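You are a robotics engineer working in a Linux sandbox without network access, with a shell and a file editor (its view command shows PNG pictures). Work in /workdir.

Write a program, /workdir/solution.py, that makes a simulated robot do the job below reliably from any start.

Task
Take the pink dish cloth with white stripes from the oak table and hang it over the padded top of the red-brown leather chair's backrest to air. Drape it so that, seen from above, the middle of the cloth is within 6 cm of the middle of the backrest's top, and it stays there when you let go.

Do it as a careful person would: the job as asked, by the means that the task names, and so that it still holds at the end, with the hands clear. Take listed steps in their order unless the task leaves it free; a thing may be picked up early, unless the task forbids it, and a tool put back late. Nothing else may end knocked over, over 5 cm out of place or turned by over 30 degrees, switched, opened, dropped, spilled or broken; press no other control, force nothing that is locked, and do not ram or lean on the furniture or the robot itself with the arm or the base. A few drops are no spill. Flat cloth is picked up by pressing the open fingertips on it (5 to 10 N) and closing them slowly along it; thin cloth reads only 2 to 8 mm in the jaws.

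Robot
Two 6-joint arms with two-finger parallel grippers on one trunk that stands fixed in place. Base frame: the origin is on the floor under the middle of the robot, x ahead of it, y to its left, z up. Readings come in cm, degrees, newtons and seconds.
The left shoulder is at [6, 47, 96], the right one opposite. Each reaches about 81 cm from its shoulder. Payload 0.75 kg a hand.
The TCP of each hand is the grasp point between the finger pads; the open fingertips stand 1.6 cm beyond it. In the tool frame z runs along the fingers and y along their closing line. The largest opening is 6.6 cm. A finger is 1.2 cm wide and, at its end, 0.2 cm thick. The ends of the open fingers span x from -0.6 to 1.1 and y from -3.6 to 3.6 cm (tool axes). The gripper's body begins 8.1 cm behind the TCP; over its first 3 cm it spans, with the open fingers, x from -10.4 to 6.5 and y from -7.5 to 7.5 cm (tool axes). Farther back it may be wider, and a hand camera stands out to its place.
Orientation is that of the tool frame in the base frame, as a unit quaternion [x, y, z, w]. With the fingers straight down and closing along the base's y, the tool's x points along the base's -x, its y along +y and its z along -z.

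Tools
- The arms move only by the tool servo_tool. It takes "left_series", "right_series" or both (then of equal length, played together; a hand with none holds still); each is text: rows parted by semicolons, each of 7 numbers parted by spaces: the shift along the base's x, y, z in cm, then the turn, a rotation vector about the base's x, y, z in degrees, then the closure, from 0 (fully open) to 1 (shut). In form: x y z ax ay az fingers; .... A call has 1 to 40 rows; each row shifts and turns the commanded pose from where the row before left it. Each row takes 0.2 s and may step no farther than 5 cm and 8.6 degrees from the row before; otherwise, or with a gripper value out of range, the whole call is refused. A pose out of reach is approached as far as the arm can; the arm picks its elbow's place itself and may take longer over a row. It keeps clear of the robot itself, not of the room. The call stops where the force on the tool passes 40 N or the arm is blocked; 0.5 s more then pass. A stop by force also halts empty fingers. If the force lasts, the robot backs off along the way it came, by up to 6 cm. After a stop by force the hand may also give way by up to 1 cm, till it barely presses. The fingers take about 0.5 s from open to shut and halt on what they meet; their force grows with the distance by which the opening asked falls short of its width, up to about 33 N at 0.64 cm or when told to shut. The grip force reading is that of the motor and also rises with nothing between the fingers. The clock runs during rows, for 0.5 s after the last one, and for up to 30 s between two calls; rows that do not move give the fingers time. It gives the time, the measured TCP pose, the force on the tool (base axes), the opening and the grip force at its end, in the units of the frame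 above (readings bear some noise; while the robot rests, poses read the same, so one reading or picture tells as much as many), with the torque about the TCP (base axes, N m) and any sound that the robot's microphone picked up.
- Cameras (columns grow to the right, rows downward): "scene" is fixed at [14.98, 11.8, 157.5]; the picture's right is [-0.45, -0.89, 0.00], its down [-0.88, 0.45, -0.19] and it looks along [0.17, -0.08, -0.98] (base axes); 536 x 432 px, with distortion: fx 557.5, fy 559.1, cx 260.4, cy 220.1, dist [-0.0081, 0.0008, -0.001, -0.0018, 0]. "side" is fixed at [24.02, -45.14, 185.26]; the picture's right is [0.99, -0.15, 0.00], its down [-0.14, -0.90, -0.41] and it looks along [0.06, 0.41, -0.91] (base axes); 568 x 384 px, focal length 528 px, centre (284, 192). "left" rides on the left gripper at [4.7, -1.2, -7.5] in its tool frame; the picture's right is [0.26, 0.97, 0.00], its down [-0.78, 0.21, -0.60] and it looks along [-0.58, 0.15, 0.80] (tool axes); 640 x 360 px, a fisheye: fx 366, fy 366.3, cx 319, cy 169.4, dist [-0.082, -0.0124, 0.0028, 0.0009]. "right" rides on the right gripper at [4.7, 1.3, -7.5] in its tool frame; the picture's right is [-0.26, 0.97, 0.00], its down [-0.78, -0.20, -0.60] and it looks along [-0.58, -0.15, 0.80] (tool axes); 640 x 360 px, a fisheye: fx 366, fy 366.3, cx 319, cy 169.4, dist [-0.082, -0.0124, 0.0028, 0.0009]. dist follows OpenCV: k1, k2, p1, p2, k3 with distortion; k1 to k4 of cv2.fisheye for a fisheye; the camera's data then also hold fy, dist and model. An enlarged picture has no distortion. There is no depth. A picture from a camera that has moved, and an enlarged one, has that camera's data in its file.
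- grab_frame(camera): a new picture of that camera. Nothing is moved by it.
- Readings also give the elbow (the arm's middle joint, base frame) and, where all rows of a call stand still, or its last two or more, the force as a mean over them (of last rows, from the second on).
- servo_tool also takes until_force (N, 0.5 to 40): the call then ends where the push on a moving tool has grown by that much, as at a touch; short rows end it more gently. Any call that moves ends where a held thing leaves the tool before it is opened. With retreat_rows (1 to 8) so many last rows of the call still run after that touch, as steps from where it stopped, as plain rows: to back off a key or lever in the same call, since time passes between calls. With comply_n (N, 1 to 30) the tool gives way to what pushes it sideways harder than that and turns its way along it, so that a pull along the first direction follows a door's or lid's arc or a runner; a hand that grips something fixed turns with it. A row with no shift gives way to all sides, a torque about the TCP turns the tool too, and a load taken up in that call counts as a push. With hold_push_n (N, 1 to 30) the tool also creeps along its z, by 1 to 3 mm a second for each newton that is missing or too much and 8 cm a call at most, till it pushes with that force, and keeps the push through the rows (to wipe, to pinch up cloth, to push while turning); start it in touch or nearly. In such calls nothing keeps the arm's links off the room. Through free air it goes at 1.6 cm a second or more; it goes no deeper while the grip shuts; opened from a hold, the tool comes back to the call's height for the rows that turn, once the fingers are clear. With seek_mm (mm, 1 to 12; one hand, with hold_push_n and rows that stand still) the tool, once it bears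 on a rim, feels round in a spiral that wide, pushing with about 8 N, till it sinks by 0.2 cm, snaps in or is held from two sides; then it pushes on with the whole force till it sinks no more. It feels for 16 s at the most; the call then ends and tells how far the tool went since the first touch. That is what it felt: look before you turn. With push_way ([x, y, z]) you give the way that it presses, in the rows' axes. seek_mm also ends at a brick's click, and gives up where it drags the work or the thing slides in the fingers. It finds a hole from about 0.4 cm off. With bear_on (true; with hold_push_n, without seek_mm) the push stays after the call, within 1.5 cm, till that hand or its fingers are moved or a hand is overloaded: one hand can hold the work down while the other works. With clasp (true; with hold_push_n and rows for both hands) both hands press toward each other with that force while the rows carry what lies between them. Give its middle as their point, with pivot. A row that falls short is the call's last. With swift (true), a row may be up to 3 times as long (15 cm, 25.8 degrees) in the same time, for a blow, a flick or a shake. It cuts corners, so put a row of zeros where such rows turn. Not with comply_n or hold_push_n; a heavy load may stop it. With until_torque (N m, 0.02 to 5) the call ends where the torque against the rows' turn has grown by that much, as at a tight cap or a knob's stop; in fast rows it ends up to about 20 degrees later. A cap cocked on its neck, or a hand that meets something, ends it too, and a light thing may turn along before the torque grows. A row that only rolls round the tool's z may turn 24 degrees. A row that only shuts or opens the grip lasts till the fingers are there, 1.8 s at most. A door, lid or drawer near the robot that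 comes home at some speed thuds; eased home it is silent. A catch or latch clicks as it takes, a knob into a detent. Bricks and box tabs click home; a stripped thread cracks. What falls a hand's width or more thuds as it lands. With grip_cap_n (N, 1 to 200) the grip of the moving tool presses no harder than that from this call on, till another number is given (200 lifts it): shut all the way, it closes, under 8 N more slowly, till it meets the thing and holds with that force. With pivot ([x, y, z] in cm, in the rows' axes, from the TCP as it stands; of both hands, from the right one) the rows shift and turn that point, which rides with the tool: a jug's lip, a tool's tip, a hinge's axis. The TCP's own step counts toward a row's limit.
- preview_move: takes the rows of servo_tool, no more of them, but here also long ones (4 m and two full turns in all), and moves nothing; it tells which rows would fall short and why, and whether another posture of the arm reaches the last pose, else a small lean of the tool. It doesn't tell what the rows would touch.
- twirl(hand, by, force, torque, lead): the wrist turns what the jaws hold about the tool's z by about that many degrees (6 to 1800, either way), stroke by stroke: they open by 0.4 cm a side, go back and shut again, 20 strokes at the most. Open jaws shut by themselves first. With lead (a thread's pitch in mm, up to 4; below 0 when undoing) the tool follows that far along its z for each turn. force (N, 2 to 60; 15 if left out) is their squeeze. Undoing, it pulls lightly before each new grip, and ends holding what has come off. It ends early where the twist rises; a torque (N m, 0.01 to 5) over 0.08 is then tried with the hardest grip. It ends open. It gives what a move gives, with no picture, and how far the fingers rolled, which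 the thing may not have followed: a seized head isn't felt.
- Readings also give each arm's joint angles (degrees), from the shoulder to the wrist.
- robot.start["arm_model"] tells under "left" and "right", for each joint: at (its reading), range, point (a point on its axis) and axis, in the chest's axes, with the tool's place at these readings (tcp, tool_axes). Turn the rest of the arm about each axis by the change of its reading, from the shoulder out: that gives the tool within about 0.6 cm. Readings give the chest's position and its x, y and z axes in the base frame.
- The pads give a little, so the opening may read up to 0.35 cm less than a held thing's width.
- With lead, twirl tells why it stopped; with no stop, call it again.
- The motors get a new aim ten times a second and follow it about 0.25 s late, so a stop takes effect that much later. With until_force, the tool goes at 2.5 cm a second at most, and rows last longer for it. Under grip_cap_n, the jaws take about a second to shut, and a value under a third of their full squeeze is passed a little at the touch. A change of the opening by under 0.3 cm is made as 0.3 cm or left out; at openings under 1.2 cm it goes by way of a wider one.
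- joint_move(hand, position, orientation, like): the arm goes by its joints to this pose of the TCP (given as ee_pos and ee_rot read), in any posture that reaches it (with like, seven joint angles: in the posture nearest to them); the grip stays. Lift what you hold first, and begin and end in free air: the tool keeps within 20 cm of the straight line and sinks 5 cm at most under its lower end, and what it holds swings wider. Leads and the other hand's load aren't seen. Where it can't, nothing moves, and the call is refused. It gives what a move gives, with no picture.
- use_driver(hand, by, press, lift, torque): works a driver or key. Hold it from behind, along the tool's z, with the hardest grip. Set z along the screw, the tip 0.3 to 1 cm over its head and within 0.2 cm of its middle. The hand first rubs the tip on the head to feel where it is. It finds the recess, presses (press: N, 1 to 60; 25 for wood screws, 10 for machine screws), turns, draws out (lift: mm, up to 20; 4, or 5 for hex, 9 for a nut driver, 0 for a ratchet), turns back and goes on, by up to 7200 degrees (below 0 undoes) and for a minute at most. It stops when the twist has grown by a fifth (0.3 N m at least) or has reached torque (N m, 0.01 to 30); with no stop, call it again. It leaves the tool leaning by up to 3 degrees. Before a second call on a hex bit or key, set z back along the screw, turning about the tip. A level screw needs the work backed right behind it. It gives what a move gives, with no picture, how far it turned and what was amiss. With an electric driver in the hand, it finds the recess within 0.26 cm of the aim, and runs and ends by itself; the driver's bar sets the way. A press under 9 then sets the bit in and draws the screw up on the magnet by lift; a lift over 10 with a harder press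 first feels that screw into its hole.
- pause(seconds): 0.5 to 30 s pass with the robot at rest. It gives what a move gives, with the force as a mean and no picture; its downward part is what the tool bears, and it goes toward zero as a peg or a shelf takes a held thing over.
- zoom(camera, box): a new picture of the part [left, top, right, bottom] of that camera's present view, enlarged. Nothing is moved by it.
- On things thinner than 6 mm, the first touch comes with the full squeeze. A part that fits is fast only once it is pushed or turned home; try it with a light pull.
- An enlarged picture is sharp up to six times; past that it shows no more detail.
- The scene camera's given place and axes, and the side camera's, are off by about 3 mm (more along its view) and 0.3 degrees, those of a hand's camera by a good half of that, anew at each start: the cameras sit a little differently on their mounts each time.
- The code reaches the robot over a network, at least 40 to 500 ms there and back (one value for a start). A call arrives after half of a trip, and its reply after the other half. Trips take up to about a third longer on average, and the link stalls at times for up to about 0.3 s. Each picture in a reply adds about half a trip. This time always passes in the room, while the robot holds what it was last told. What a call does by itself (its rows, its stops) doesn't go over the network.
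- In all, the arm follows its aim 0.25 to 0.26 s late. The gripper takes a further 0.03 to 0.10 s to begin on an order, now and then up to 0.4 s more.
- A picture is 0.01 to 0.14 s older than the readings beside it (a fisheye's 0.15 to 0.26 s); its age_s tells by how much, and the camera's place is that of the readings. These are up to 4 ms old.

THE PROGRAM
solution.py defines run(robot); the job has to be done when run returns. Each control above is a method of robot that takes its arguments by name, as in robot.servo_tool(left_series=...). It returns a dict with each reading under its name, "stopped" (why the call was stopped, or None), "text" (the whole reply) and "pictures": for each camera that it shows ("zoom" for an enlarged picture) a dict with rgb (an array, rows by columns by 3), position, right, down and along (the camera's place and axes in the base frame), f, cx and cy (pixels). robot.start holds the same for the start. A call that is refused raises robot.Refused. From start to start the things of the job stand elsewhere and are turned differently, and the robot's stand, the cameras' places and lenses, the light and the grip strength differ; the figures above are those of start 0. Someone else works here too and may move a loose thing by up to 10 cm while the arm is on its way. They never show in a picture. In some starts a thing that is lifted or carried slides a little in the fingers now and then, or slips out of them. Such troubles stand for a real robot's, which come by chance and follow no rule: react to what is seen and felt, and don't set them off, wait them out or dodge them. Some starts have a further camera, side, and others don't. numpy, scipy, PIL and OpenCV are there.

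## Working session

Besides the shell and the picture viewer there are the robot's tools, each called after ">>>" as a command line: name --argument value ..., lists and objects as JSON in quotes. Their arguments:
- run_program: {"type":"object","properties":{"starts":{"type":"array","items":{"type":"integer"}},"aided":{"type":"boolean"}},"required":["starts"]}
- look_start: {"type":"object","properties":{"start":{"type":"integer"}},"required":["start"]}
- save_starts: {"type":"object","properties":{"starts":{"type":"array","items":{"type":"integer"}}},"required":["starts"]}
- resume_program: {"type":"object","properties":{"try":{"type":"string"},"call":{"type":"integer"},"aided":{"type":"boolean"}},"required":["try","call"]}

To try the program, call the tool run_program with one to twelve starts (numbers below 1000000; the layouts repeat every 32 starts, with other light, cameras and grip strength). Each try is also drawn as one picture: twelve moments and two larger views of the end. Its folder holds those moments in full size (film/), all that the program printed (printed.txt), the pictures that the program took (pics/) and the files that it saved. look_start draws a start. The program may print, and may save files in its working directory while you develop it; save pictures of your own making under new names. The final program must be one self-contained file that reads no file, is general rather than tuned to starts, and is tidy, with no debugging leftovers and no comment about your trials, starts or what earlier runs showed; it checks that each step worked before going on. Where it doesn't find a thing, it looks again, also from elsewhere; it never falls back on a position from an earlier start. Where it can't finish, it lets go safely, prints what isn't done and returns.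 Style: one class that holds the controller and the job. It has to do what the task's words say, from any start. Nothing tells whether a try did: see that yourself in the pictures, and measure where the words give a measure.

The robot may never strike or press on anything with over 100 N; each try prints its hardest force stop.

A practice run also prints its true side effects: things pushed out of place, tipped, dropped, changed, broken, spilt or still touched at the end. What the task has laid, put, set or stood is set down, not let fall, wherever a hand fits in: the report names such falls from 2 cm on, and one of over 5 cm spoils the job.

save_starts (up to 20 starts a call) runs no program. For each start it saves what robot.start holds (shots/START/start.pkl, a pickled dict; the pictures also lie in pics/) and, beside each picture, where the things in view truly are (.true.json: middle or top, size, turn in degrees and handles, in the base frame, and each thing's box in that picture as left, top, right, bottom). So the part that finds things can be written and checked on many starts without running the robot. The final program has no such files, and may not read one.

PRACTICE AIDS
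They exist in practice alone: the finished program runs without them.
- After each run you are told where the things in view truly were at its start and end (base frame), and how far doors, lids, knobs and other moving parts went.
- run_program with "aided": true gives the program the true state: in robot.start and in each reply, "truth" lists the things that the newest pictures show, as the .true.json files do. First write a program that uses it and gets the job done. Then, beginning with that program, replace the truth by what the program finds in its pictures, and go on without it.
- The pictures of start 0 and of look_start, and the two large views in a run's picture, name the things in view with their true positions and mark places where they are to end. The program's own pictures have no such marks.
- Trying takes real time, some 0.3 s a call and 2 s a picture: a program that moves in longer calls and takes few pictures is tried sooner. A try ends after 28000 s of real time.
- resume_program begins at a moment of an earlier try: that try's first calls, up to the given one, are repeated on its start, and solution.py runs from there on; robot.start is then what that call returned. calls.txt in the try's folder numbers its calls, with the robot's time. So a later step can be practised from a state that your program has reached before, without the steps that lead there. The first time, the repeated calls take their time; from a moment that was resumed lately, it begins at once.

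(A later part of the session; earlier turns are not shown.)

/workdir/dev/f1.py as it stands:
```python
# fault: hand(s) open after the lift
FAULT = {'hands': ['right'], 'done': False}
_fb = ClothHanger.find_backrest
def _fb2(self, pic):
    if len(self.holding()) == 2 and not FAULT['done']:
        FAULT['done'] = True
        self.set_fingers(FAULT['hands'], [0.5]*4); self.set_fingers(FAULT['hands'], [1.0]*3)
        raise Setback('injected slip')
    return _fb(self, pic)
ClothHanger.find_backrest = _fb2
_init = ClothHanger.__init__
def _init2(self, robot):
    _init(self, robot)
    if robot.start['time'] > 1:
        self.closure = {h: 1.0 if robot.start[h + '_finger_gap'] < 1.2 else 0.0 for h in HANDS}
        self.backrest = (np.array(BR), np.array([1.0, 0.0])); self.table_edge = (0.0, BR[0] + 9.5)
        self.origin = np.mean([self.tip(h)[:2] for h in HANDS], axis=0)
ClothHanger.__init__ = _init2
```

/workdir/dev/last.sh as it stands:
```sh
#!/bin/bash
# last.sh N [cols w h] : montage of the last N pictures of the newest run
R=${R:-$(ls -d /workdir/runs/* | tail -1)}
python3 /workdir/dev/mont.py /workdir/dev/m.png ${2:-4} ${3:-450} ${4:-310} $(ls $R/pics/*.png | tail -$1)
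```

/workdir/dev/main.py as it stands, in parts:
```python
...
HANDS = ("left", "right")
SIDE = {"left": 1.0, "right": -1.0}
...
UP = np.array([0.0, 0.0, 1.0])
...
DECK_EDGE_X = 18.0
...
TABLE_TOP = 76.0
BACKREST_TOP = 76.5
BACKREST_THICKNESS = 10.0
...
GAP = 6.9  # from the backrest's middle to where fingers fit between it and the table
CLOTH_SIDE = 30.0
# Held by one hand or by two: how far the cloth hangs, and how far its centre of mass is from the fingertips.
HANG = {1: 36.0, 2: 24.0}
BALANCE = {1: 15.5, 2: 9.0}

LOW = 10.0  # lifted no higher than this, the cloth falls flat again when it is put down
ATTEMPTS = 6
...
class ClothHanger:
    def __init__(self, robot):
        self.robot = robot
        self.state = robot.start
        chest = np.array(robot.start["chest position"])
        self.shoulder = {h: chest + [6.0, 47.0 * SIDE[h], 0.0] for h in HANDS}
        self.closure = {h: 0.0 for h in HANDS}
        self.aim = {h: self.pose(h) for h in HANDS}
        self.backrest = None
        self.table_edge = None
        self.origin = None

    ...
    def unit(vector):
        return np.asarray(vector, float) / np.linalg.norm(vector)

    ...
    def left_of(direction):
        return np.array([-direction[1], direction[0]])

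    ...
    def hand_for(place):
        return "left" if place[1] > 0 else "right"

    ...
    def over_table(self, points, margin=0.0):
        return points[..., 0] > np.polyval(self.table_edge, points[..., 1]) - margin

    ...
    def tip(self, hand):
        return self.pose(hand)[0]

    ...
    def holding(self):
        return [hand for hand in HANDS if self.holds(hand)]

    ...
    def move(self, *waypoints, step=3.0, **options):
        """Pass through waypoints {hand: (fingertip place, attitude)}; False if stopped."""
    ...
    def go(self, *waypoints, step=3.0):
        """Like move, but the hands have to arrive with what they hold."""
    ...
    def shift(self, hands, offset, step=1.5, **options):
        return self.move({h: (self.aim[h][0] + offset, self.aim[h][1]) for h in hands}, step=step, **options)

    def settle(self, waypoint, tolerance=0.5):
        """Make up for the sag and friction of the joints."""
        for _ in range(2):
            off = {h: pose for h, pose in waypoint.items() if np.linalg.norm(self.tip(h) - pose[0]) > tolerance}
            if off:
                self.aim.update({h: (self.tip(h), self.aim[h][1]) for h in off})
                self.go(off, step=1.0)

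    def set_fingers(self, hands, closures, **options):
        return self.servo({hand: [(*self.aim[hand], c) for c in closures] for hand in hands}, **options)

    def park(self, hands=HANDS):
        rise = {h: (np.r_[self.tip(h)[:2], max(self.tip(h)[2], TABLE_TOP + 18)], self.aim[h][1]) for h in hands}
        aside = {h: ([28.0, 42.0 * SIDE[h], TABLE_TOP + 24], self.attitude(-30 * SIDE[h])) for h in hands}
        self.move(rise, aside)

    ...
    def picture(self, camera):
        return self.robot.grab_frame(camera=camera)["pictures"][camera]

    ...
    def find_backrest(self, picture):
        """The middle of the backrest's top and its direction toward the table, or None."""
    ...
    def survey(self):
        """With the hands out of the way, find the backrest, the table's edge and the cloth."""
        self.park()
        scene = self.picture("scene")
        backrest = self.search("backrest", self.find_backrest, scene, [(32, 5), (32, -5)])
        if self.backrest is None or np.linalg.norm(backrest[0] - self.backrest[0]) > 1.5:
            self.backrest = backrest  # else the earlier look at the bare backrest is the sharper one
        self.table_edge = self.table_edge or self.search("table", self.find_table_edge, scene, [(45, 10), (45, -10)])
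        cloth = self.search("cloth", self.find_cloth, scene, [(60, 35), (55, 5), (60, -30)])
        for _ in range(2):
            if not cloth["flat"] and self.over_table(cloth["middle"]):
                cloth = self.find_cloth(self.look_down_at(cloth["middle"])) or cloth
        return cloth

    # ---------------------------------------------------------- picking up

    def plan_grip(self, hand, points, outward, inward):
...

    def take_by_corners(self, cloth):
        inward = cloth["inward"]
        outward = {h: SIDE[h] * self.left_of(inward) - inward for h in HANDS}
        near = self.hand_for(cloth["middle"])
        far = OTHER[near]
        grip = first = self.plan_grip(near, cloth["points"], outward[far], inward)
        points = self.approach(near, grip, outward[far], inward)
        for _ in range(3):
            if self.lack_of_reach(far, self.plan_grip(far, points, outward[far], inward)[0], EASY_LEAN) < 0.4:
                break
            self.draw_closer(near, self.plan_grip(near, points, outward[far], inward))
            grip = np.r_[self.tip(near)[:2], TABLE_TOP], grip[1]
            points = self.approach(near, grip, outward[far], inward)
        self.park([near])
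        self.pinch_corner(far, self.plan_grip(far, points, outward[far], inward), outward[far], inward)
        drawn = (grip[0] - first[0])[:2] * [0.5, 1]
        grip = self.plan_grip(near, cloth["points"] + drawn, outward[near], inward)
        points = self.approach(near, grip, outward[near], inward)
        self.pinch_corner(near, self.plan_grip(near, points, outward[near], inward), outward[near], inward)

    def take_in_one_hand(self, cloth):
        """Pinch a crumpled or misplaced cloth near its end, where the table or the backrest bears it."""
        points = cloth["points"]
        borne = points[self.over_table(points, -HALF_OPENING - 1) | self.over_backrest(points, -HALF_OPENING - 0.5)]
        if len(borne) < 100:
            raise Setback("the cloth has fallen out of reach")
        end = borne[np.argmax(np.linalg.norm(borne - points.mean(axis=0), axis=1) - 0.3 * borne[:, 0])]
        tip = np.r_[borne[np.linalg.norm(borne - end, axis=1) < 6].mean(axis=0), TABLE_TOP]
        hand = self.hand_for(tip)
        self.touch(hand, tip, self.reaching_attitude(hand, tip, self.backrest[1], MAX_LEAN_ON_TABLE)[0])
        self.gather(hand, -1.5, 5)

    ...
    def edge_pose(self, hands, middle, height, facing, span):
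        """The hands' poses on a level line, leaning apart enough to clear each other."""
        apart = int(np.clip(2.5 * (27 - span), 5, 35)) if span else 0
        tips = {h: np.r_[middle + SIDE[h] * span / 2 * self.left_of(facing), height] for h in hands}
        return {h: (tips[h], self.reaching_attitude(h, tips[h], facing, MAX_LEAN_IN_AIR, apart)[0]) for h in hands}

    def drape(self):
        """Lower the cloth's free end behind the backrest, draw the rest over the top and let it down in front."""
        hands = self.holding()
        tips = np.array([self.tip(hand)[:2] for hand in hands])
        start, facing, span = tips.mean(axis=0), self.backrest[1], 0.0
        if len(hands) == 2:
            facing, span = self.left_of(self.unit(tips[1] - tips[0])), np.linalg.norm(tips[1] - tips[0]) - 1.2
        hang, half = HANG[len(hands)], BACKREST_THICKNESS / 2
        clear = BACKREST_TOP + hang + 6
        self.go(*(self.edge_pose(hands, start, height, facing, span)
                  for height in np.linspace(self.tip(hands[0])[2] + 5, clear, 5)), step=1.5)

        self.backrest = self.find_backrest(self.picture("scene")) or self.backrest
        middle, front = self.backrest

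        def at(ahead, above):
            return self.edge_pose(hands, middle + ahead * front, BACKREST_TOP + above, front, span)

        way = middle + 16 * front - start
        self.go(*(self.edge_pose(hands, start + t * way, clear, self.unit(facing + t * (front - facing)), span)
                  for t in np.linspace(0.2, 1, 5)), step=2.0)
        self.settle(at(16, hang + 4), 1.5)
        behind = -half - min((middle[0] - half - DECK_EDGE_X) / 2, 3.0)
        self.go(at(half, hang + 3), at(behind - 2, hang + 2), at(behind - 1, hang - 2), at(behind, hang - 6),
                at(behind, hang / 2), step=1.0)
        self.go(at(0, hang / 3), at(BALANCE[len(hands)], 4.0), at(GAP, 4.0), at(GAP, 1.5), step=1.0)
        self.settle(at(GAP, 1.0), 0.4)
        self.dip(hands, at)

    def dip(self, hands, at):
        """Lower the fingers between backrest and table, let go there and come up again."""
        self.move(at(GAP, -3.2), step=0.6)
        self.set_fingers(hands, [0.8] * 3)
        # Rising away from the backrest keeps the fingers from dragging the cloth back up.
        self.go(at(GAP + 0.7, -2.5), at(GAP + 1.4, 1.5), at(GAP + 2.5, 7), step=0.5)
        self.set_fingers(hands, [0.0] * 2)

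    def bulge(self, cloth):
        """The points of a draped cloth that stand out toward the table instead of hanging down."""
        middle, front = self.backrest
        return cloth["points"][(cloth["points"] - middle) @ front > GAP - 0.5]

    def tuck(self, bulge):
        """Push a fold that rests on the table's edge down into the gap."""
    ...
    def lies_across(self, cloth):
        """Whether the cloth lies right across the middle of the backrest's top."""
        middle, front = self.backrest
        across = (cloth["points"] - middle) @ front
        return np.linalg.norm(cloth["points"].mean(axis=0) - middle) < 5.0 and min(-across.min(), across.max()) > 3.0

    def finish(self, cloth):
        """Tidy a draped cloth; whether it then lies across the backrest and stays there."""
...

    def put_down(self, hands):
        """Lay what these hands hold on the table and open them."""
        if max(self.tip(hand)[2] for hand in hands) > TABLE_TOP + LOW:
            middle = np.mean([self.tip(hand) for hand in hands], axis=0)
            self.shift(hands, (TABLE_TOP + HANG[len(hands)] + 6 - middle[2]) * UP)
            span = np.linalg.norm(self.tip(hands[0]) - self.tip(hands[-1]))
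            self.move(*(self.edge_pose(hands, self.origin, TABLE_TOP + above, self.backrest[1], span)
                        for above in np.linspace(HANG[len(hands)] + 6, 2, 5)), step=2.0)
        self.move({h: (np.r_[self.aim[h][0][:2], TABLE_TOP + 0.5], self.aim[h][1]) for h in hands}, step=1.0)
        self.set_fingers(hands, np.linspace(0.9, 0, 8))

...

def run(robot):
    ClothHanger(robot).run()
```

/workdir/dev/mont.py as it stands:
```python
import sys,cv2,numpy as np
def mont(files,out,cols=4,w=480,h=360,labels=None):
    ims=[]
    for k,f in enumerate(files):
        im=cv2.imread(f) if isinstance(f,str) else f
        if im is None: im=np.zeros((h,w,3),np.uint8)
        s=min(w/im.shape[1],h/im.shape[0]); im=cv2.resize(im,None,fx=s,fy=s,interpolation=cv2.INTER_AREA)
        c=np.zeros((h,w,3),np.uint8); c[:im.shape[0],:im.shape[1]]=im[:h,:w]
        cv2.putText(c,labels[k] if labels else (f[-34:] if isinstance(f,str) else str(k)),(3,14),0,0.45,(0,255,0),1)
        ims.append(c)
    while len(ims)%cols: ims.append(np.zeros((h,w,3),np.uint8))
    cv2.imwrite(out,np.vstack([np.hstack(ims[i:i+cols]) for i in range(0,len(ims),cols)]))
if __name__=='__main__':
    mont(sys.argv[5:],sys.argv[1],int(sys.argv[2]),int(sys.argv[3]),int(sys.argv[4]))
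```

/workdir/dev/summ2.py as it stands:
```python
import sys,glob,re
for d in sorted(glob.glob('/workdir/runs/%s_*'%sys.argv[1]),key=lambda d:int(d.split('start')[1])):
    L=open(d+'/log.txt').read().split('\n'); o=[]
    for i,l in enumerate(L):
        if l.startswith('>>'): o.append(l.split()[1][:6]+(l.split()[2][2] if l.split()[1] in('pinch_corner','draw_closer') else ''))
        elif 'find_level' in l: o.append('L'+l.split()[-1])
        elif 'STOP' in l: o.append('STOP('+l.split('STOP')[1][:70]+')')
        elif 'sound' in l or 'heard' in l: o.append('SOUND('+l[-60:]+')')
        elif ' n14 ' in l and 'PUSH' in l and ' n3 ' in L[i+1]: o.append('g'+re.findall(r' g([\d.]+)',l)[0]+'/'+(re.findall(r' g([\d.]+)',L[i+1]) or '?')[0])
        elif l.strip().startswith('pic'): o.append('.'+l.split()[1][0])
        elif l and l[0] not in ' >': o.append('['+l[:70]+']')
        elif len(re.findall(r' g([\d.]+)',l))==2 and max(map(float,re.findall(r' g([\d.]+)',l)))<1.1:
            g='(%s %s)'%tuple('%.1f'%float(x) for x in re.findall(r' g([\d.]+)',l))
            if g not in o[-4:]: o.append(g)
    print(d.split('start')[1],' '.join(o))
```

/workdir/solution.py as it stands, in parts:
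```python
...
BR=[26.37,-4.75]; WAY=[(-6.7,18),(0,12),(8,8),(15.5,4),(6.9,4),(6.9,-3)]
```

```bash
cd /workdir && R=$(ls -d runs/* | tail -1); echo $R; grep -v "pic side" $R/log.txt | cut -c1-170; bash dev/last.sh 12 4 400 300
```

```text
runs/022_start11
     t91 n8 l aim[19.7 -4.8 94.5] tip[19.6 -4.6 94.4] [-90.0, -0.0, 0.0] r0.0 z94.42 F[ 3. -6.  8.] g0.19  
     pic scene [19.5, -6.5, 78.8] [[16.8, 4.8, 72.0], [18.9, -1.9, 92.3], [21.6, -2.1, 75.1], [19.2, -16.7, 61.4]]
     t94 n9 l aim[26.4 -4.8 88.5] tip[25.9 -4.3 87.9] [-90.0, 1.0, -0.0] r-0.3 z87.87 F[-11.  28.  -3.] g0.19  
     pic scene [21.0, -6.2, 73.4] [[18.0, 2.3, 65.6], [25.1, -1.5, 85.9], [21.7, 0.9, 66.5], [17.0, -12.3, 56.1]]
     t96 n9 l aim[34.4 -4.8 84.5] tip[33.8 -4.3 83.7] [-89.0, -5.0, -0.0] r-0.3 z83.74 F[-13.  25.  -0.] g0.19  
     pic scene [23.2, -5.4, 74.3] [[18.4, 2.2, 68.2], [32.9, -1.6, 81.5], [21.6, 0.8, 68.8], [18.6, -8.9, 58.2]]
     t99 n9 l aim[41.9 -4.8 80.5] tip[41.2 -4.2 79.6] [-81.0, -15.0, -1.0] r-0.5 z79.60 F[-19.  26.   2.] g0.19  
     pic scene [27.0, -5.6, 76.3] [[19.3, 2.1, 74.5], [39.7, -1.9, 77.0], [20.3, 0.0, 74.5], [19.1, -8.6, 64.3]]
     t102 n9 l aim[33.3 -4.8 80.5] tip[33.  -4.1 79.1] [-90.0, -2.0, -1.0] r-0.9 z79.12 F[-13.  25.  -1.] g0.19  
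     pic scene [24.4, -5.8, 74.5] [[19.6, 1.9, 70.0], [31.7, -1.8, 76.8], [21.5, -0.1, 70.9], [18.9, -10.3, 60.4]]
     t104 n8 l aim[33.3 -4.8 73.5] tip[33.9 -4.1 73.7] [-90.0, -2.0, 1.0] r0.6 z73.70 F[-10.  25.  10.] g0.19  
     pic scene [25.1, -5.7, 74.6] [[19.3, 2.1, 72.2], [32.0, -2.0, 73.1], [20.9, -0.1, 72.5], [19.3, -8.6, 62.2]]
```

View /workdir/dev/m.png

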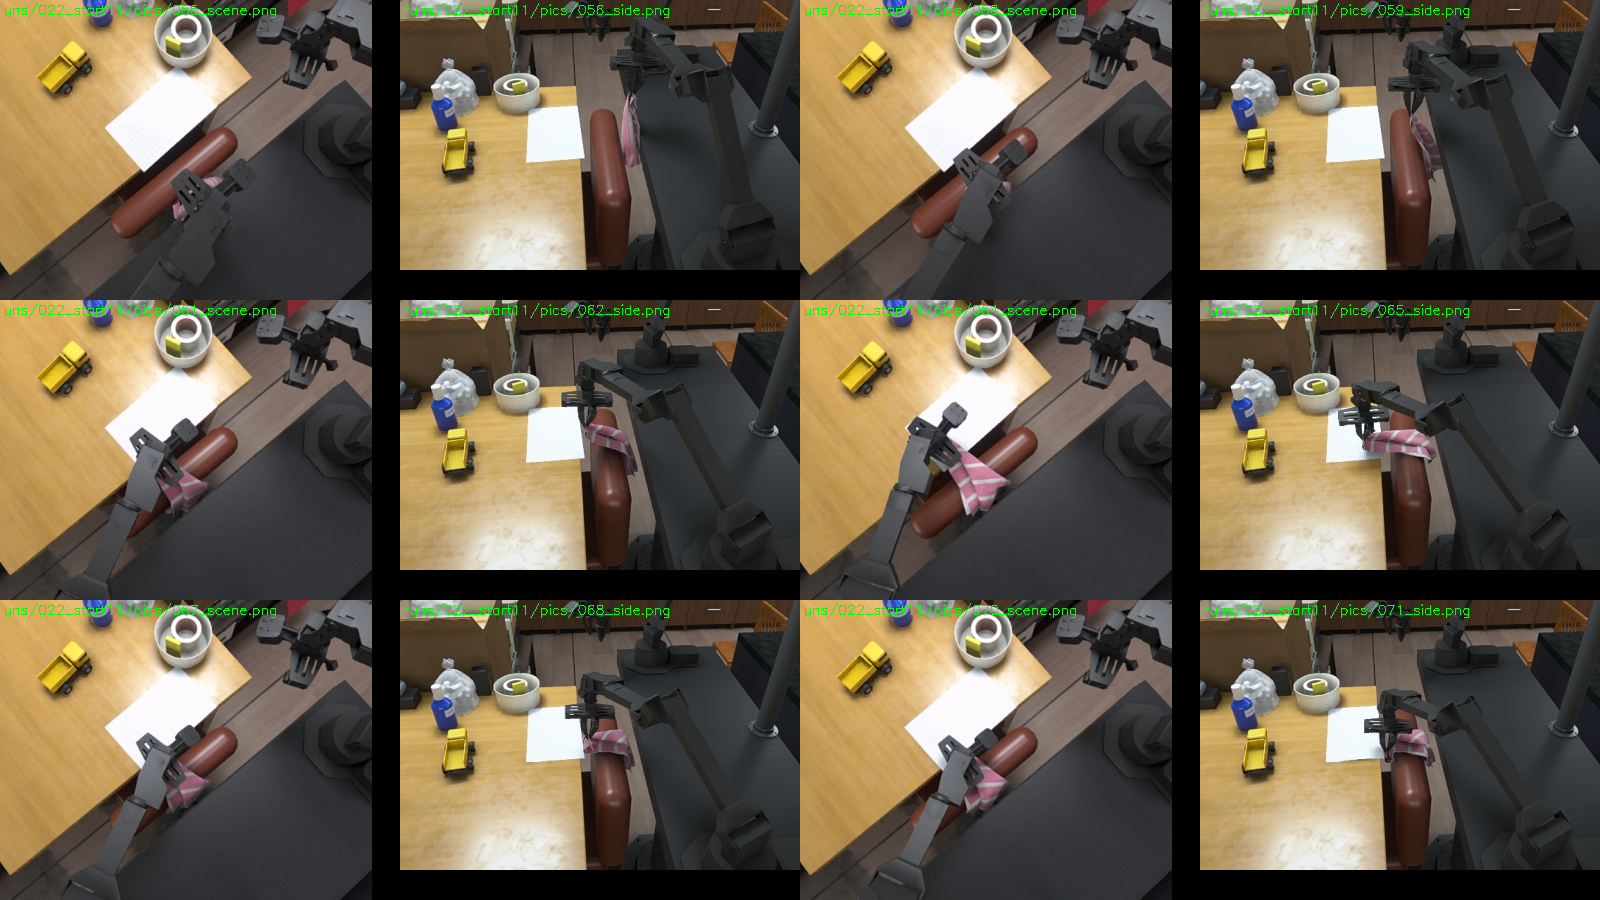

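```bash
cd /workdir && cat > dev/e12.py <<'E'
def _run(self):
    hands=self.holding(); middle,front=self.backrest; hang=36; half=5
    def at(ahead, above): return self.edge_pose(hands, middle + ahead * front, BACKREST_TOP + above, front, 0)
    self.go(at(-6.7,18),at(0,12),at(18,4),at(18,0.8),step=1.0)
    self.set_fingers(hands,[0.6]*3); self.shift(hands,8*UP)
    for i in range(4):
        cloth=self.survey(); self.picture('side')
        print('across',self.lies_across(cloth),len(self.bulge(cloth))/len(cloth['points']))
        if i==3 or len(self.bulge(cloth))<0.015*len(cloth['points']): break
        self.tuck(self.bulge(cloth))
ClothHanger.run=_run
E
(cat dev/main.py dev/dbg.py dev/f1.py dev/e12.py; echo "BR=[26.37,-4.75]") > solution.py
```

```text
(no output)
```

>>> resume_program --try "021_start11" --call 38 --aided true

```text
start 11: the program ran to its end; ended at 184 s after 45 calls; force stops 0; side effects: none; picture: runs/023_start11/film.png
truly, at the start (base frame, cm): dish cloth middle [56.9, 21.9, 76.1], its own corners [[72.8, 37.4, 76.1], [42.5, 37.7, 76.1], [41.7, 7.3, 76.1], [71.9, 7.1, 76.1]], 100% lying open; leather chair middle [41.7, -5.0, 38.2], turned 90.0 degrees; glue pack middle [56.4, -29.0, 81.7], turned -65.0 degrees; plastic tub middle [57.9, -34.0, 79.8], turned -90.0 degrees; masking tape roll middle [58.7, -35.8, 79.4], turned -90.0 degrees; paper sheet middle [44.3, -14.1, 76.0], its own corners [[36.0, -29.3, 76.0], [54.0, -28.5, 76.0], [52.7, 1.1, 76.0], [34.7, 0.4, 76.0]], 100% lying open; small speaker middle [72.0, -40.8, 81.5], turned -90.0 degrees; yellow toy truck tipper bed middle [72.6, 0.9, 80.6], turned to -0.0 degrees (shut 0.0, open 55.0); silver tinsel bag middle [79.4, -31.4, 81.7];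 rear wheels middle [72.3, 3.0, 77.7], turned to -0.0 degrees (shut 0.0, open 360.0); toy truck middle [72.9, -1.0, 80.4], turned -82.0 degrees; cleaner bottle middle [81.1, -20.1, 84.0], turned -80.0 degrees; front wheels middle [73.5, -5.5, 77.7], turned to -0.0 degrees (shut 0.0, open 360.0)
truly, at the end (base frame, cm): dish cloth middle [36.9, -7.2, 47.5], its own corners [[39.4, 0.7, 45.1], [36.1, -5.6, 50.9], [44.8, -2.0, 45.1], [35.6, 1.3, 45.2]], 15% lying open; leather chair middle [41.8, -5.0, 38.2], turned 90.0 degrees; glue pack middle [56.4, -29.0, 81.7], turned -65.0 degrees; masking tape roll middle [58.7, -35.8, 79.4], turned -90.0 degrees; plastic tub middle [57.9, -34.0, 79.8], turned -90.0 degrees; paper sheet middle [44.7, -13.8, 76.0], its own corners [[36.0, -28.8, 76.0], [54.0, -28.5, 76.0], [53.4, 1.1, 76.5], [35.5, 0.9, 76.0]], 100% lying open
truly, parts that move: yellow toy truck tipper bed turns from 0 (shut) to 55 (open) degrees: -0 at the start, -0 to -0 on the way, -0 at the end; rear wheels turns from 0 (shut) to 360 (open) degrees: -0 at the start, -0 to -0 on the way, -0 at the end; front wheels turns from 0 (shut) to 360 (open) degrees: -0 at the start, -0 to -0 on the way, -0 at the end
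across True 0.38262520769048186
across False 0.4045138888888889
across False 0.4425363276089828
Traceback (most recent call last):
<run_path>.Setback: the cloth is nowhere to be seen
```

```bash
cd /workdir && R=$(ls -d runs/* | tail -1); echo $R; grep "pic scene" $R/log.txt | cut -c1-170; bash dev/last.sh 8 4 450 340
```

```text
runs/023_start11
     pic scene [29.2, -5.7, 76.4] [[21.4, 3.1, 77.0], [42.8, -2.0, 76.8], [22.1, 0.8, 76.6], [19.0, -9.0, 66.8]]
     pic scene [31.0, -5.7, 76.4] [[26.2, 3.2, 77.3], [42.3, -1.7, 76.9], [26.2, 1.4, 76.6], [20.2, -7.3, 68.9]]
     pic scene [32.3, -6.1, 76.0] [[29.8, 2.8, 77.4], [41.3, -1.4, 76.6], [29.3, 0.7, 76.8], [20.7, -3.9, 72.0]]
     pic scene [36.9, -7.2, 47.5] [[39.4, 0.7, 45.1], [36.1, -5.6, 50.9], [44.8, -2.0, 45.1], [35.6, 1.3, 45.2]]
```

View /workdir/dev/m.png

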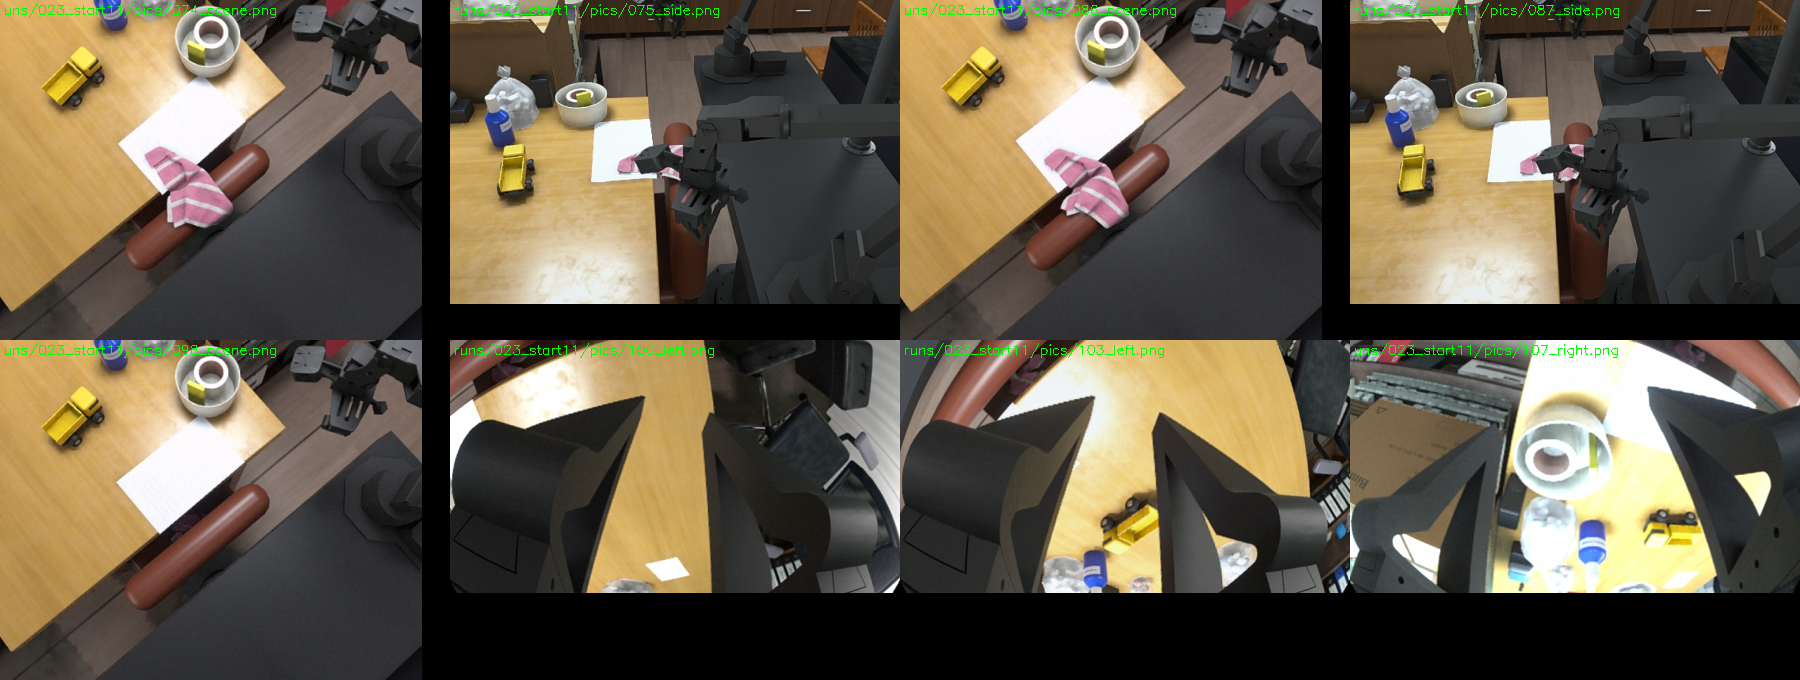

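```bash
cd /workdir && cp dev/main.py dev/main_v3.py && python3 - <<'E'
s=open('dev/main.py').read()
s=s.replace("""# Held by one hand or by two: how far the cloth hangs, and how far its centre of mass is from the fingertips.
HANG = {1: 36.0, 2: 24.0}
BALANCE = {1: 15.5, 2: 9.0}
""","""HANG = 24.0  # how far the cloth hangs below two hands
HANG_FROM_CORNER = 35.0
""")
s=s.replace('''        inward = cloth["inward"]
        outward = {h: SIDE[h] * self.left_of(inward) - inward for h in HANDS}
''','''        """Pinch a flat cloth at its two near corners, a rumpled one at its two ends."""
        inward, nearness = (cloth["inward"], 1.0) if cloth["flat"] else (self.backrest[1], 0.2)
        outward = {h: SIDE[h] * self.left_of(inward) - nearness * inward for h in HANDS}
''').replace("take_by_corners","take_in_both_hands")
s=s.replace('''Pinch a crumpled or misplaced cloth near its end''','''Pinch a heaped or misplaced cloth near its end''')
old=s[s.index("    def drape(self):"):s.index("    def dip(")]
new='''    def drape(self):
        """Lower the cloth's free end behind the backrest, draw the rest over the top and let it down in front."""
        left, right = (self.tip(hand) for hand in HANDS)
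        start, edge = (left + right)[:2] / 2, (right - left)[:2]
        facing, span = self.left_of(self.unit(edge)), np.linalg.norm(edge) - 1.2
        clear = BACKREST_TOP + HANG + 6
        self.go(*(self.edge_pose(HANDS, start, height, facing, span)
                  for height in np.linspace(left[2] + 5, clear, 5)), step=1.5)

        self.backrest = self.find_backrest(self.picture("scene")) or self.backrest
        middle, front = self.backrest

        def at(ahead, above):
            return self.edge_pose(HANDS, middle + ahead * front, BACKREST_TOP + above, front, span)

        way = middle + 16 * front - start
        self.go(*(self.edge_pose(HANDS, start + t * way, clear, self.unit(facing + t * (front - facing)), span)
                  for t in np.linspace(0.2, 1, 5)), step=2.0)
        self.settle(at(16, HANG + 4), 1.5)
        half = BACKREST_THICKNESS / 2
        behind = -half - min((middle[0] - half - DECK_EDGE_X) / 2, 3.0)
        self.go(at(half, HANG + 3), at(behind - 2, HANG + 2), at(behind - 1, HANG - 2), at(behind, HANG - 6),
                at(behind, HANG / 2), step=1.0)
        self.go(at(0, HANG / 3), at(GAP + 2, 4.0), at(GAP, 4.0), at(GAP, 1.5), step=1.0)
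        self.settle(at(GAP, 1.0), 0.4)
        self.dip(HANDS, at)

'''
s=s.replace(old,new)
old=s[s.index("    def put_down("):s.index("def run(robot):")]
new='''    def put_down(self):
        """Let go of the cloth on a surface: a lifted one is laid out lengthwise where it was found."""
        hands = self.holding()
        tips = np.array([self.tip(hand) for hand in hands])
        if tips[:, 2].max() > TABLE_TOP + LOW:
            front = self.backrest[1]
            span = np.linalg.norm(tips[0] - tips[-1])
            hang = HANG if span else HANG_FROM_CORNER
            place = np.array([np.polyval(self.table_edge, self.home[1]) + 11, self.home[1]])
            near = self.hand_for(place)
            run = 0.45 * CLOTH_SIDE * SIDE[near] * self.left_of(front)
            first, last = (place, place) if span else (place - run, place + (run if near in hands else -run))
            way = [(tips.mean(axis=0)[:2], hang + 6), (first, hang + 6)]
            way += [(first + t * (last - first), hang + t * (2 - hang)) for t in np.linspace(0, 1, 5)]
            self.move(*(self.edge_pose(hands, middle, TABLE_TOP + above, front, span) for middle, above in way),
                      step=2.0)
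        else:
            self.shift(hands, (TABLE_TOP + 0.5 - tips[:, 2].min()) * UP, step=1.0)
        self.set_fingers(hands, np.linspace(0.9, 0.4, 4))

    def recover(self):
        """Put down what is held and clear the hands."""
        if self.holding():
            self.put_down()
        self.park()
        self.set_fingers(HANDS, [0.0] * 2)

    def attempt(self, cloth):
        """Hang the cloth up, or lay it out for the next attempt if two hands cannot take it as it lies."""
        points = cloth["points"]
        if np.ptp(points[:, 1]) > 0.8 * CLOTH_SIDE and self.over_table(points, 2.0).mean() > 0.8:
            self.take_in_both_hands(cloth)
            self.drape()
        else:
            self.take_in_one_hand(cloth)
            self.shift(self.holding(), 2 * LOW * UP)
            self.recover()

    def run(self):
        problem = "it does not hang in the middle of the backrest"
        for attempts_left in reversed(range(ATTEMPTS + 1)):
            try:
                cloth = self.survey()
                if not self.lies_across(cloth):
                    if attempts_left:
                        self.attempt(cloth)
                elif self.finish(cloth):
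                    print("The cloth hangs over the middle of the backrest.")
                    return
            except (Setback, self.robot.Refused) as setback:
                problem = str(setback)
                print("Setback:", problem)
                self.recover()
        print("Not done: the cloth is not hung over the backrest;", problem)


'''
s=s.replace(old,new)
s=s.replace("self.origin = None","self.home = None")
s=s.replace('''or cloth
        return cloth
''','''or cloth
        if self.home is None:
            self.home = cloth["middle"]
        return cloth
''')
s=s.replace('''        return np.linalg.norm(cloth["points"].mean(axis=0) - middle) < 5.0 and min(-across.min(), across.max()) > 3.0
''','''        centred = np.linalg.norm(cloth["points"].mean(axis=0) - middle) < 5.0
        return centred and across.min() < -3.0 and 3.0 < across.max() < GAP + 6
''')
open('dev/main.py','w').write(s)
f=open('dev/f1.py').read().replace("self.origin = np.mean([self.tip(h)[:2] for h in HANDS], axis=0)","self.home = np.array(BR) + [30.5, 26.7]")
open('dev/f1.py','w').write(f)
E
(cat dev/main.py dev/dbg.py dev/f1.py; echo "BR=[26.37,-4.75]") > solution.py
```

```text
(no output)
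```

>>> resume_program --try "018_start11" --call 27 --aided true

```text
start 11: the program ran to its end; ended at 167 s after 109 calls; force stops 6, the hardest at 40 N; side effects: none; picture: runs/024_start11/film.png
truly, at the start (base frame, cm): dish cloth middle [56.9, 21.9, 76.1], its own corners [[72.8, 37.4, 76.1], [42.5, 37.7, 76.1], [41.7, 7.3, 76.1], [71.9, 7.1, 76.1]], 100% lying open; leather chair middle [41.7, -5.0, 38.2], turned 90.0 degrees; glue pack middle [56.4, -29.0, 81.7], turned -65.0 degrees; plastic tub middle [57.9, -34.0, 79.8], turned -90.0 degrees; masking tape roll middle [58.7, -35.8, 79.4], turned -90.0 degrees; paper sheet middle [44.3, -14.1, 76.0], its own corners [[36.0, -29.3, 76.0], [54.0, -28.5, 76.0], [52.7, 1.1, 76.0], [34.7, 0.4, 76.0]], 100% lying open; small speaker middle [72.0, -40.8, 81.5], turned -90.0 degrees; yellow toy truck tipper bed middle [72.6, 0.9, 80.6], turned to -0.0 degrees (shut 0.0, open 55.0); silver tinsel bag middle [79.4, -31.4, 81.7]; rear wheels middle [72.3, 3.0, 77.7], turned to -0.0 degrees (shut 0.0, open 360.0); toy truck middle [72.9, -1.0, 80.4], turned -82.0 degrees; cleaner bottle middle [81.1, -20.1, 84.0], turned -80.0 degrees; front wheels middle [73.5, -5.5, 77.7], turned to -0.0 degrees (shut 0.0, open 360.0)
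truly, at the end (base frame, cm): dish cloth middle [55.0, 31.6, 77.1], its own corners [[56.2, 32.2, 76.1], [53.9, 46.4, 76.1], [58.6, 23.3, 76.1], [54.8, 15.6, 76.1]], 35% lying open; leather chair middle [41.7, -5.0, 38.2], turned 90.0 degrees; paper sheet middle [44.3, -14.1, 76.0], its own corners [[36.0, -29.3, 76.0], [54.0, -28.5, 76.0], [52.7, 1.1, 76.0], [34.7, 0.4, 76.0]], 100% lying open; rear wheels middle [72.3, 3.0, 77.7], turned to -0.0 degrees (shut 0.0, open 360.0); yellow toy truck tipper bed middle [72.6, 0.9, 80.6], turned to -0.0 degrees (shut 0.0, open 55.0); toy truck middle [72.9, -1.0, 80.4], turned -82.0 degrees; front wheels middle [73.5, -5.5, 77.7], turned to -0.0 degrees (shut 0.0, open 360.0); glue pack middle [56.4, -29.0, 81.7], turned -65.0 degrees
truly, parts that move: yellow toy truck tipper bed turns from 0 (shut) to 55 (open) degrees: -0 at the start, -0 to -0 on the way, -0 at the end; rear wheels turns from 0 (shut) to 360 (open) degrees: -0 at the start, -0 to -0 on the way, -0 at the end; front wheels turns from 0 (shut) to 360 (open) degrees: -0 at the start, -0 to -0 on the way, -0 at the end
Setback: injected slip
Setback: the arm was stopped
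Setback: the arm was stopped
Setback: the fingertips find no firm rest
Setback: the arm was stopped
Setback: the pinch caught no cloth
Not done: the cloth is not hung over the backrest; the pinch caught no cloth
```

```bash
cd /workdir && R=$(ls -d runs/* | tail -1); echo $R; python3 dev/summ2.py 024; bash dev/last.sh 12 4 450 300
```

```text
runs/024_start11
11 survey (0.2 0.2) .s [Setback: injected slip] recove put_do survey .s .l .l take_i .l draw_cl STOP( stopped in row 5 (left hand): the force on the tool passed its limit ) [Setback: the arm was stopped] recove survey .s .l .l take_i .l draw_cl STOP( stopped in row 6 (left hand): the force on the tool passed its limit ) [Setback: the arm was stopped] recove survey .s .l .l take_i .l pinch_r STOP( stopped in row 4 (right hand): the force on the tool passed its limit) [Setback: the fingertips find no firm rest] recove survey .s .l .l take_i .l draw_cl STOP( stopped in row 7 (left hand): the force on the tool passed its limit ) STOP( stopped in row 3 (left hand): the force on the tool passed its limit ) [Setback: the arm was stopped] recove survey .s .l .l take_i g0.00/0.00 g0.00/0.00 g0.00/0.00 STOP( stopped in row 8 (left hand): the force on the tool passed its limit ) [Setback: the pinch caught no cloth] recove survey .s .l .l [Not done: the cloth is not hung over the backrest; the pinch caught no]
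```

View /workdir/dev/m.png

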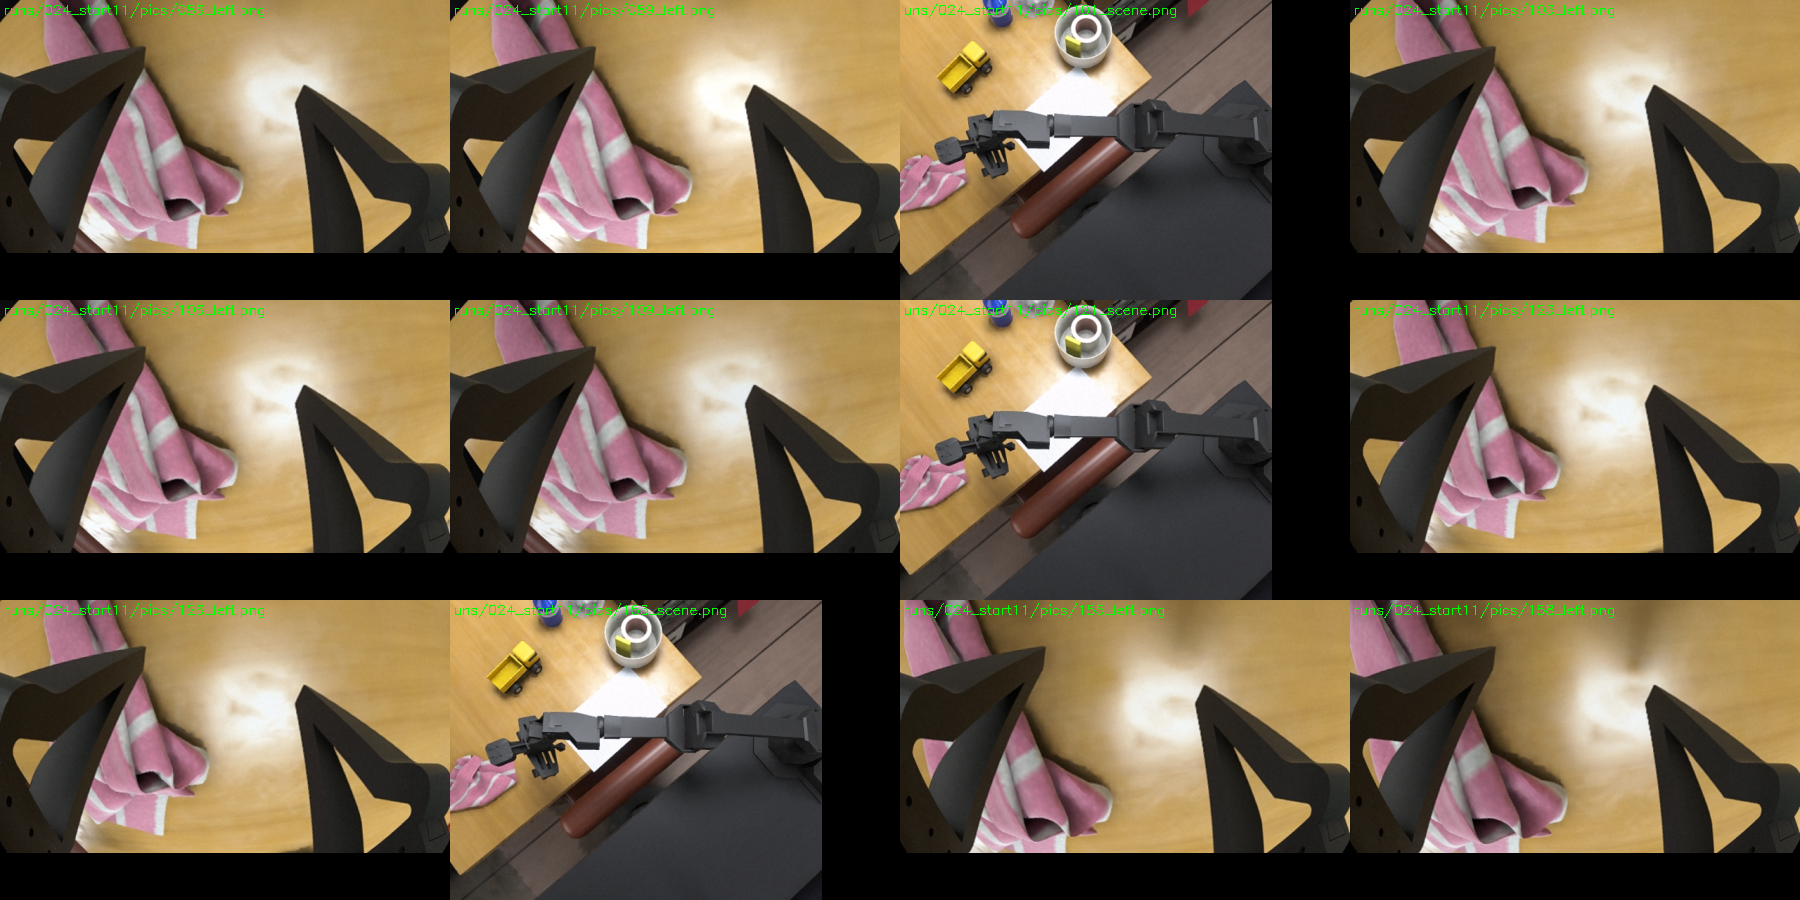

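```bash
cd /workdir && head -38 runs/024_start11/log.txt | cut -c1-250; grep -n "table_edge\|find_table" runs/018_start11/log.txt
```

```text
>> survey []
     t58 n25 l aim[ 28.  42. 100.] tip[46.7 33.2 91.5] [-90.0, -0.0, -7.0] r-7.2 z91.54 F[-2. -0. -9.] g0.19 r aim[ 28. -42. 100.] tip[46.   9.2 91.3] [72.0, -34.0, 5.0] r4.2 z91.27 F[-13. -14.  -0.] g0.22  
     pic scene [50.6, 21.8, 82.9] [[61.2, 38.0, 76.1], [45.4, 36.5, 89.9], [44.2, 6.8, 90.0], [61.2, 7.6, 76.1]]
     t59 n4 r aim[ 28. -42. 100.] tip[46.1  9.1 91.3] [72.0, -34.0, 5.0] r4.2 z91.29 F[-11. -11.  -0.] g3.32  
     t61 n3 r aim[ 28. -42. 100.] tip[46.1  9.2 91.3] [72.0, -34.0, 5.0] r4.2 z91.32 F[-6. -7.  1.] g0.00  
Setback: injected slip
>> recover []
>> put_down []
     t63 n40 l aim[46.9 18.6 98.6] tip[ 56.9  28.6 101.8] [-112.0, -6.0, 0.0] r0.3 z101.83 F[-13.   3.  -4.] g0.19  
     t67 n15 l aim[46.9 35.5 78. ] tip[56.8 45.3 81.9] [-112.0, -3.0, 0.0] r0.0 z81.87 F[ 6. -1.  6.] g0.19  
     t69 n4 l aim[46.9 35.5 78. ] tip[56.8 45.4 81.7] [-112.0, -4.0, 0.0] r0.1 z81.71 F[ 5. -0.  6.] g4.00  
     t70 n38 l aim[ 28.  42. 100.] tip[57.  45.9 82.1] [-112.0, -4.0, -0.0] r-0.3 z82.14 F[-23.  -0.   1.] g4.00 r aim[ 28. -42. 100.] tip[46.2  9.1 91.3] [72.0, -34.0, 5.0] r4.0 z91.32 F[-4. -3.  3.] g0.00  
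     t71 n2 l aim[ 28.  42. 100.] tip[57.  45.9 82.1] [-112.0, -4.0, -0.0] r-0.4 z82.15 F[-21.  -1.   1.] g6.60 r aim[ 28. -42. 100.] tip[46.2  9.1 91.3] [72.0, -34.0, 5.0] r4.0 z91.29 F[-1. -0.  2.] g6.60  
>> survey []
     t72 n38 l aim[ 28.  42. 100.] tip[58.4 46.  81.7] [-112.0, -4.0, -1.0] r-0.6 z81.70 F[-25.  -0.  -0.] g6.60 r aim[ 28. -42. 100.] tip[46.2  9.2 91.3] [72.0, -34.0, 5.0] r4.0 z91.26 F[-0. -1.  3.] g6.60  
     pic scene [55.0, 31.6, 77.1] [[56.2, 32.2, 76.1], [53.9, 46.4, 76.1], [58.6, 23.3, 76.1], [54.8, 15.6, 76.1]]
   find_backrest = [[26.5, -4.75], [1.0, 0.0]]
   find_cloth = {'middle': [54.05, 27.11], 'area': 226.19, 'flat': False, 'inward': [0.87, -0.49]}
     t74 n4 l aim[ 30.9  36.7 108. ] tip[61.5 40.9 89.4] [-119.0, -4.0, -0.0] r-0.5 z89.41 F[-32.   4.  -5.] g6.60  
     pic left [55.0, 31.6, 77.1] [[56.2, 32.2, 76.1], [53.9, 46.4, 76.1], [58.6, 23.3, 76.1], [54.8, 15.6, 76.1]]
     t75 n24 l aim[ 28.  42. 100.] tip[64.2 41.  88.3] [-119.0, -4.0, -0.0] r-0.5 z88.29 F[-16.   0.  -0.] g6.60  
   find_cloth = {'middle': [53.71, 26.18], 'area': 341.75, 'flat': False, 'inward': [0.89, -0.45]}
     t76 n4 l aim[ 30.8  36.2 108. ] tip[64.2 41.  88.4] [-119.0, -4.0, -0.0] r-0.5 z88.36 F[-11.   1.   2.] g6.60  
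     pic left [55.0, 31.6, 77.1] [[56.2, 32.2, 76.1], [53.9, 46.4, 76.1], [58.6, 23.3, 76.1], [54.8, 15.6, 76.1]]
     t77 n26 l aim[ 28.  42. 100.] tip[64.2 41.  88.4] [-119.0, -4.0, -0.0] r-0.5 z88.36 F[-10.   1.   2.] g6.60  
   find_cloth = {'middle': [53.24, 27.1], 'area': 313.69, 'flat': False, 'inward': [0.88, -0.47]}
   survey = {'middle': [53.24, 27.1], 'area': 313.69, 'flat': False, 'inward': [0.88, -0.47]}
>> take_in_both_hands [{'middle': [53.24, 27.1], 'area': 313.69, 'flat': False, 'inward': [0.88, -0.47]}]
   plan_grip = [[48.5, 16.0, 76.0], [-90.0, 0.0, 0.0]]
     t78 n14 l aim[48.5 23.  82. ] tip[64.3 41.  88.3] [-119.0, -4.0, -0.0] r-0.2 z88.33 F[-11.   1.   1.] g6.60  
     pic left [55.0, 31.6, 77.1] [[56.2, 32.2, 76.1], [53.9, 46.4, 76.1], [58.6, 23.3, 76.1], [54.8, 15.6, 76.1]]
   plan_grip = [[48.9, 15.8, 76.0], [-90.0, 0.0, 0.0]]
   plan_grip = [[47.85, 15.8, 76.0], [56.0, -48.0, 0.0]]
   plan_grip = [[48.9, 15.8, 76.0], [-90.0, 0.0, 0.0]]
>> draw_closer ['left', [[48.9, 15.8, 76.0], [-90.0, 0.0, 0.0]]]
     t79 n5 l aim[48.9 15.8 94. ] tip[64.  40.7 88.7] [-119.0, -4.0, -1.0] r-0.7 z88.68 F[-7.  2. -0.] g6.60  
     t80 n15 l aim[63.5 40.6 82.2] tip[63.5 40.6 82.2] [-119.0, -5.0, -2.0] r-2.5 z82.16 F[ 4. -0. -2.] g6.60  STOP stopped in row 5 (left hand): the force on the tool passed its limit at 40 N (the readings are from after the 
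Setback: the arm was stopped
5:   find_table_edge = [0.01, 35.87]
```

```bash
cd /workdir && cat > dev/e13.py <<'E'
_s0=ClothHanger.servo
N=[0]
def _s1(self,rows,**o):
    r=_s0(self,rows,**o)
    print('TEXT',self.state['stopped'],[l for l in self.state['text'].split('\n') if not l.startswith(('left_','right_','chest','time'))])
    N[0]+=1
    if N[0]>7: raise RuntimeError
    return r
ClothHanger.servo=_s1
E
(cat dev/main.py dev/dbg.py dev/f1.py dev/e13.py; echo "BR=[26.37,-4.75]") > solution.py
```

```text
(no output)
```

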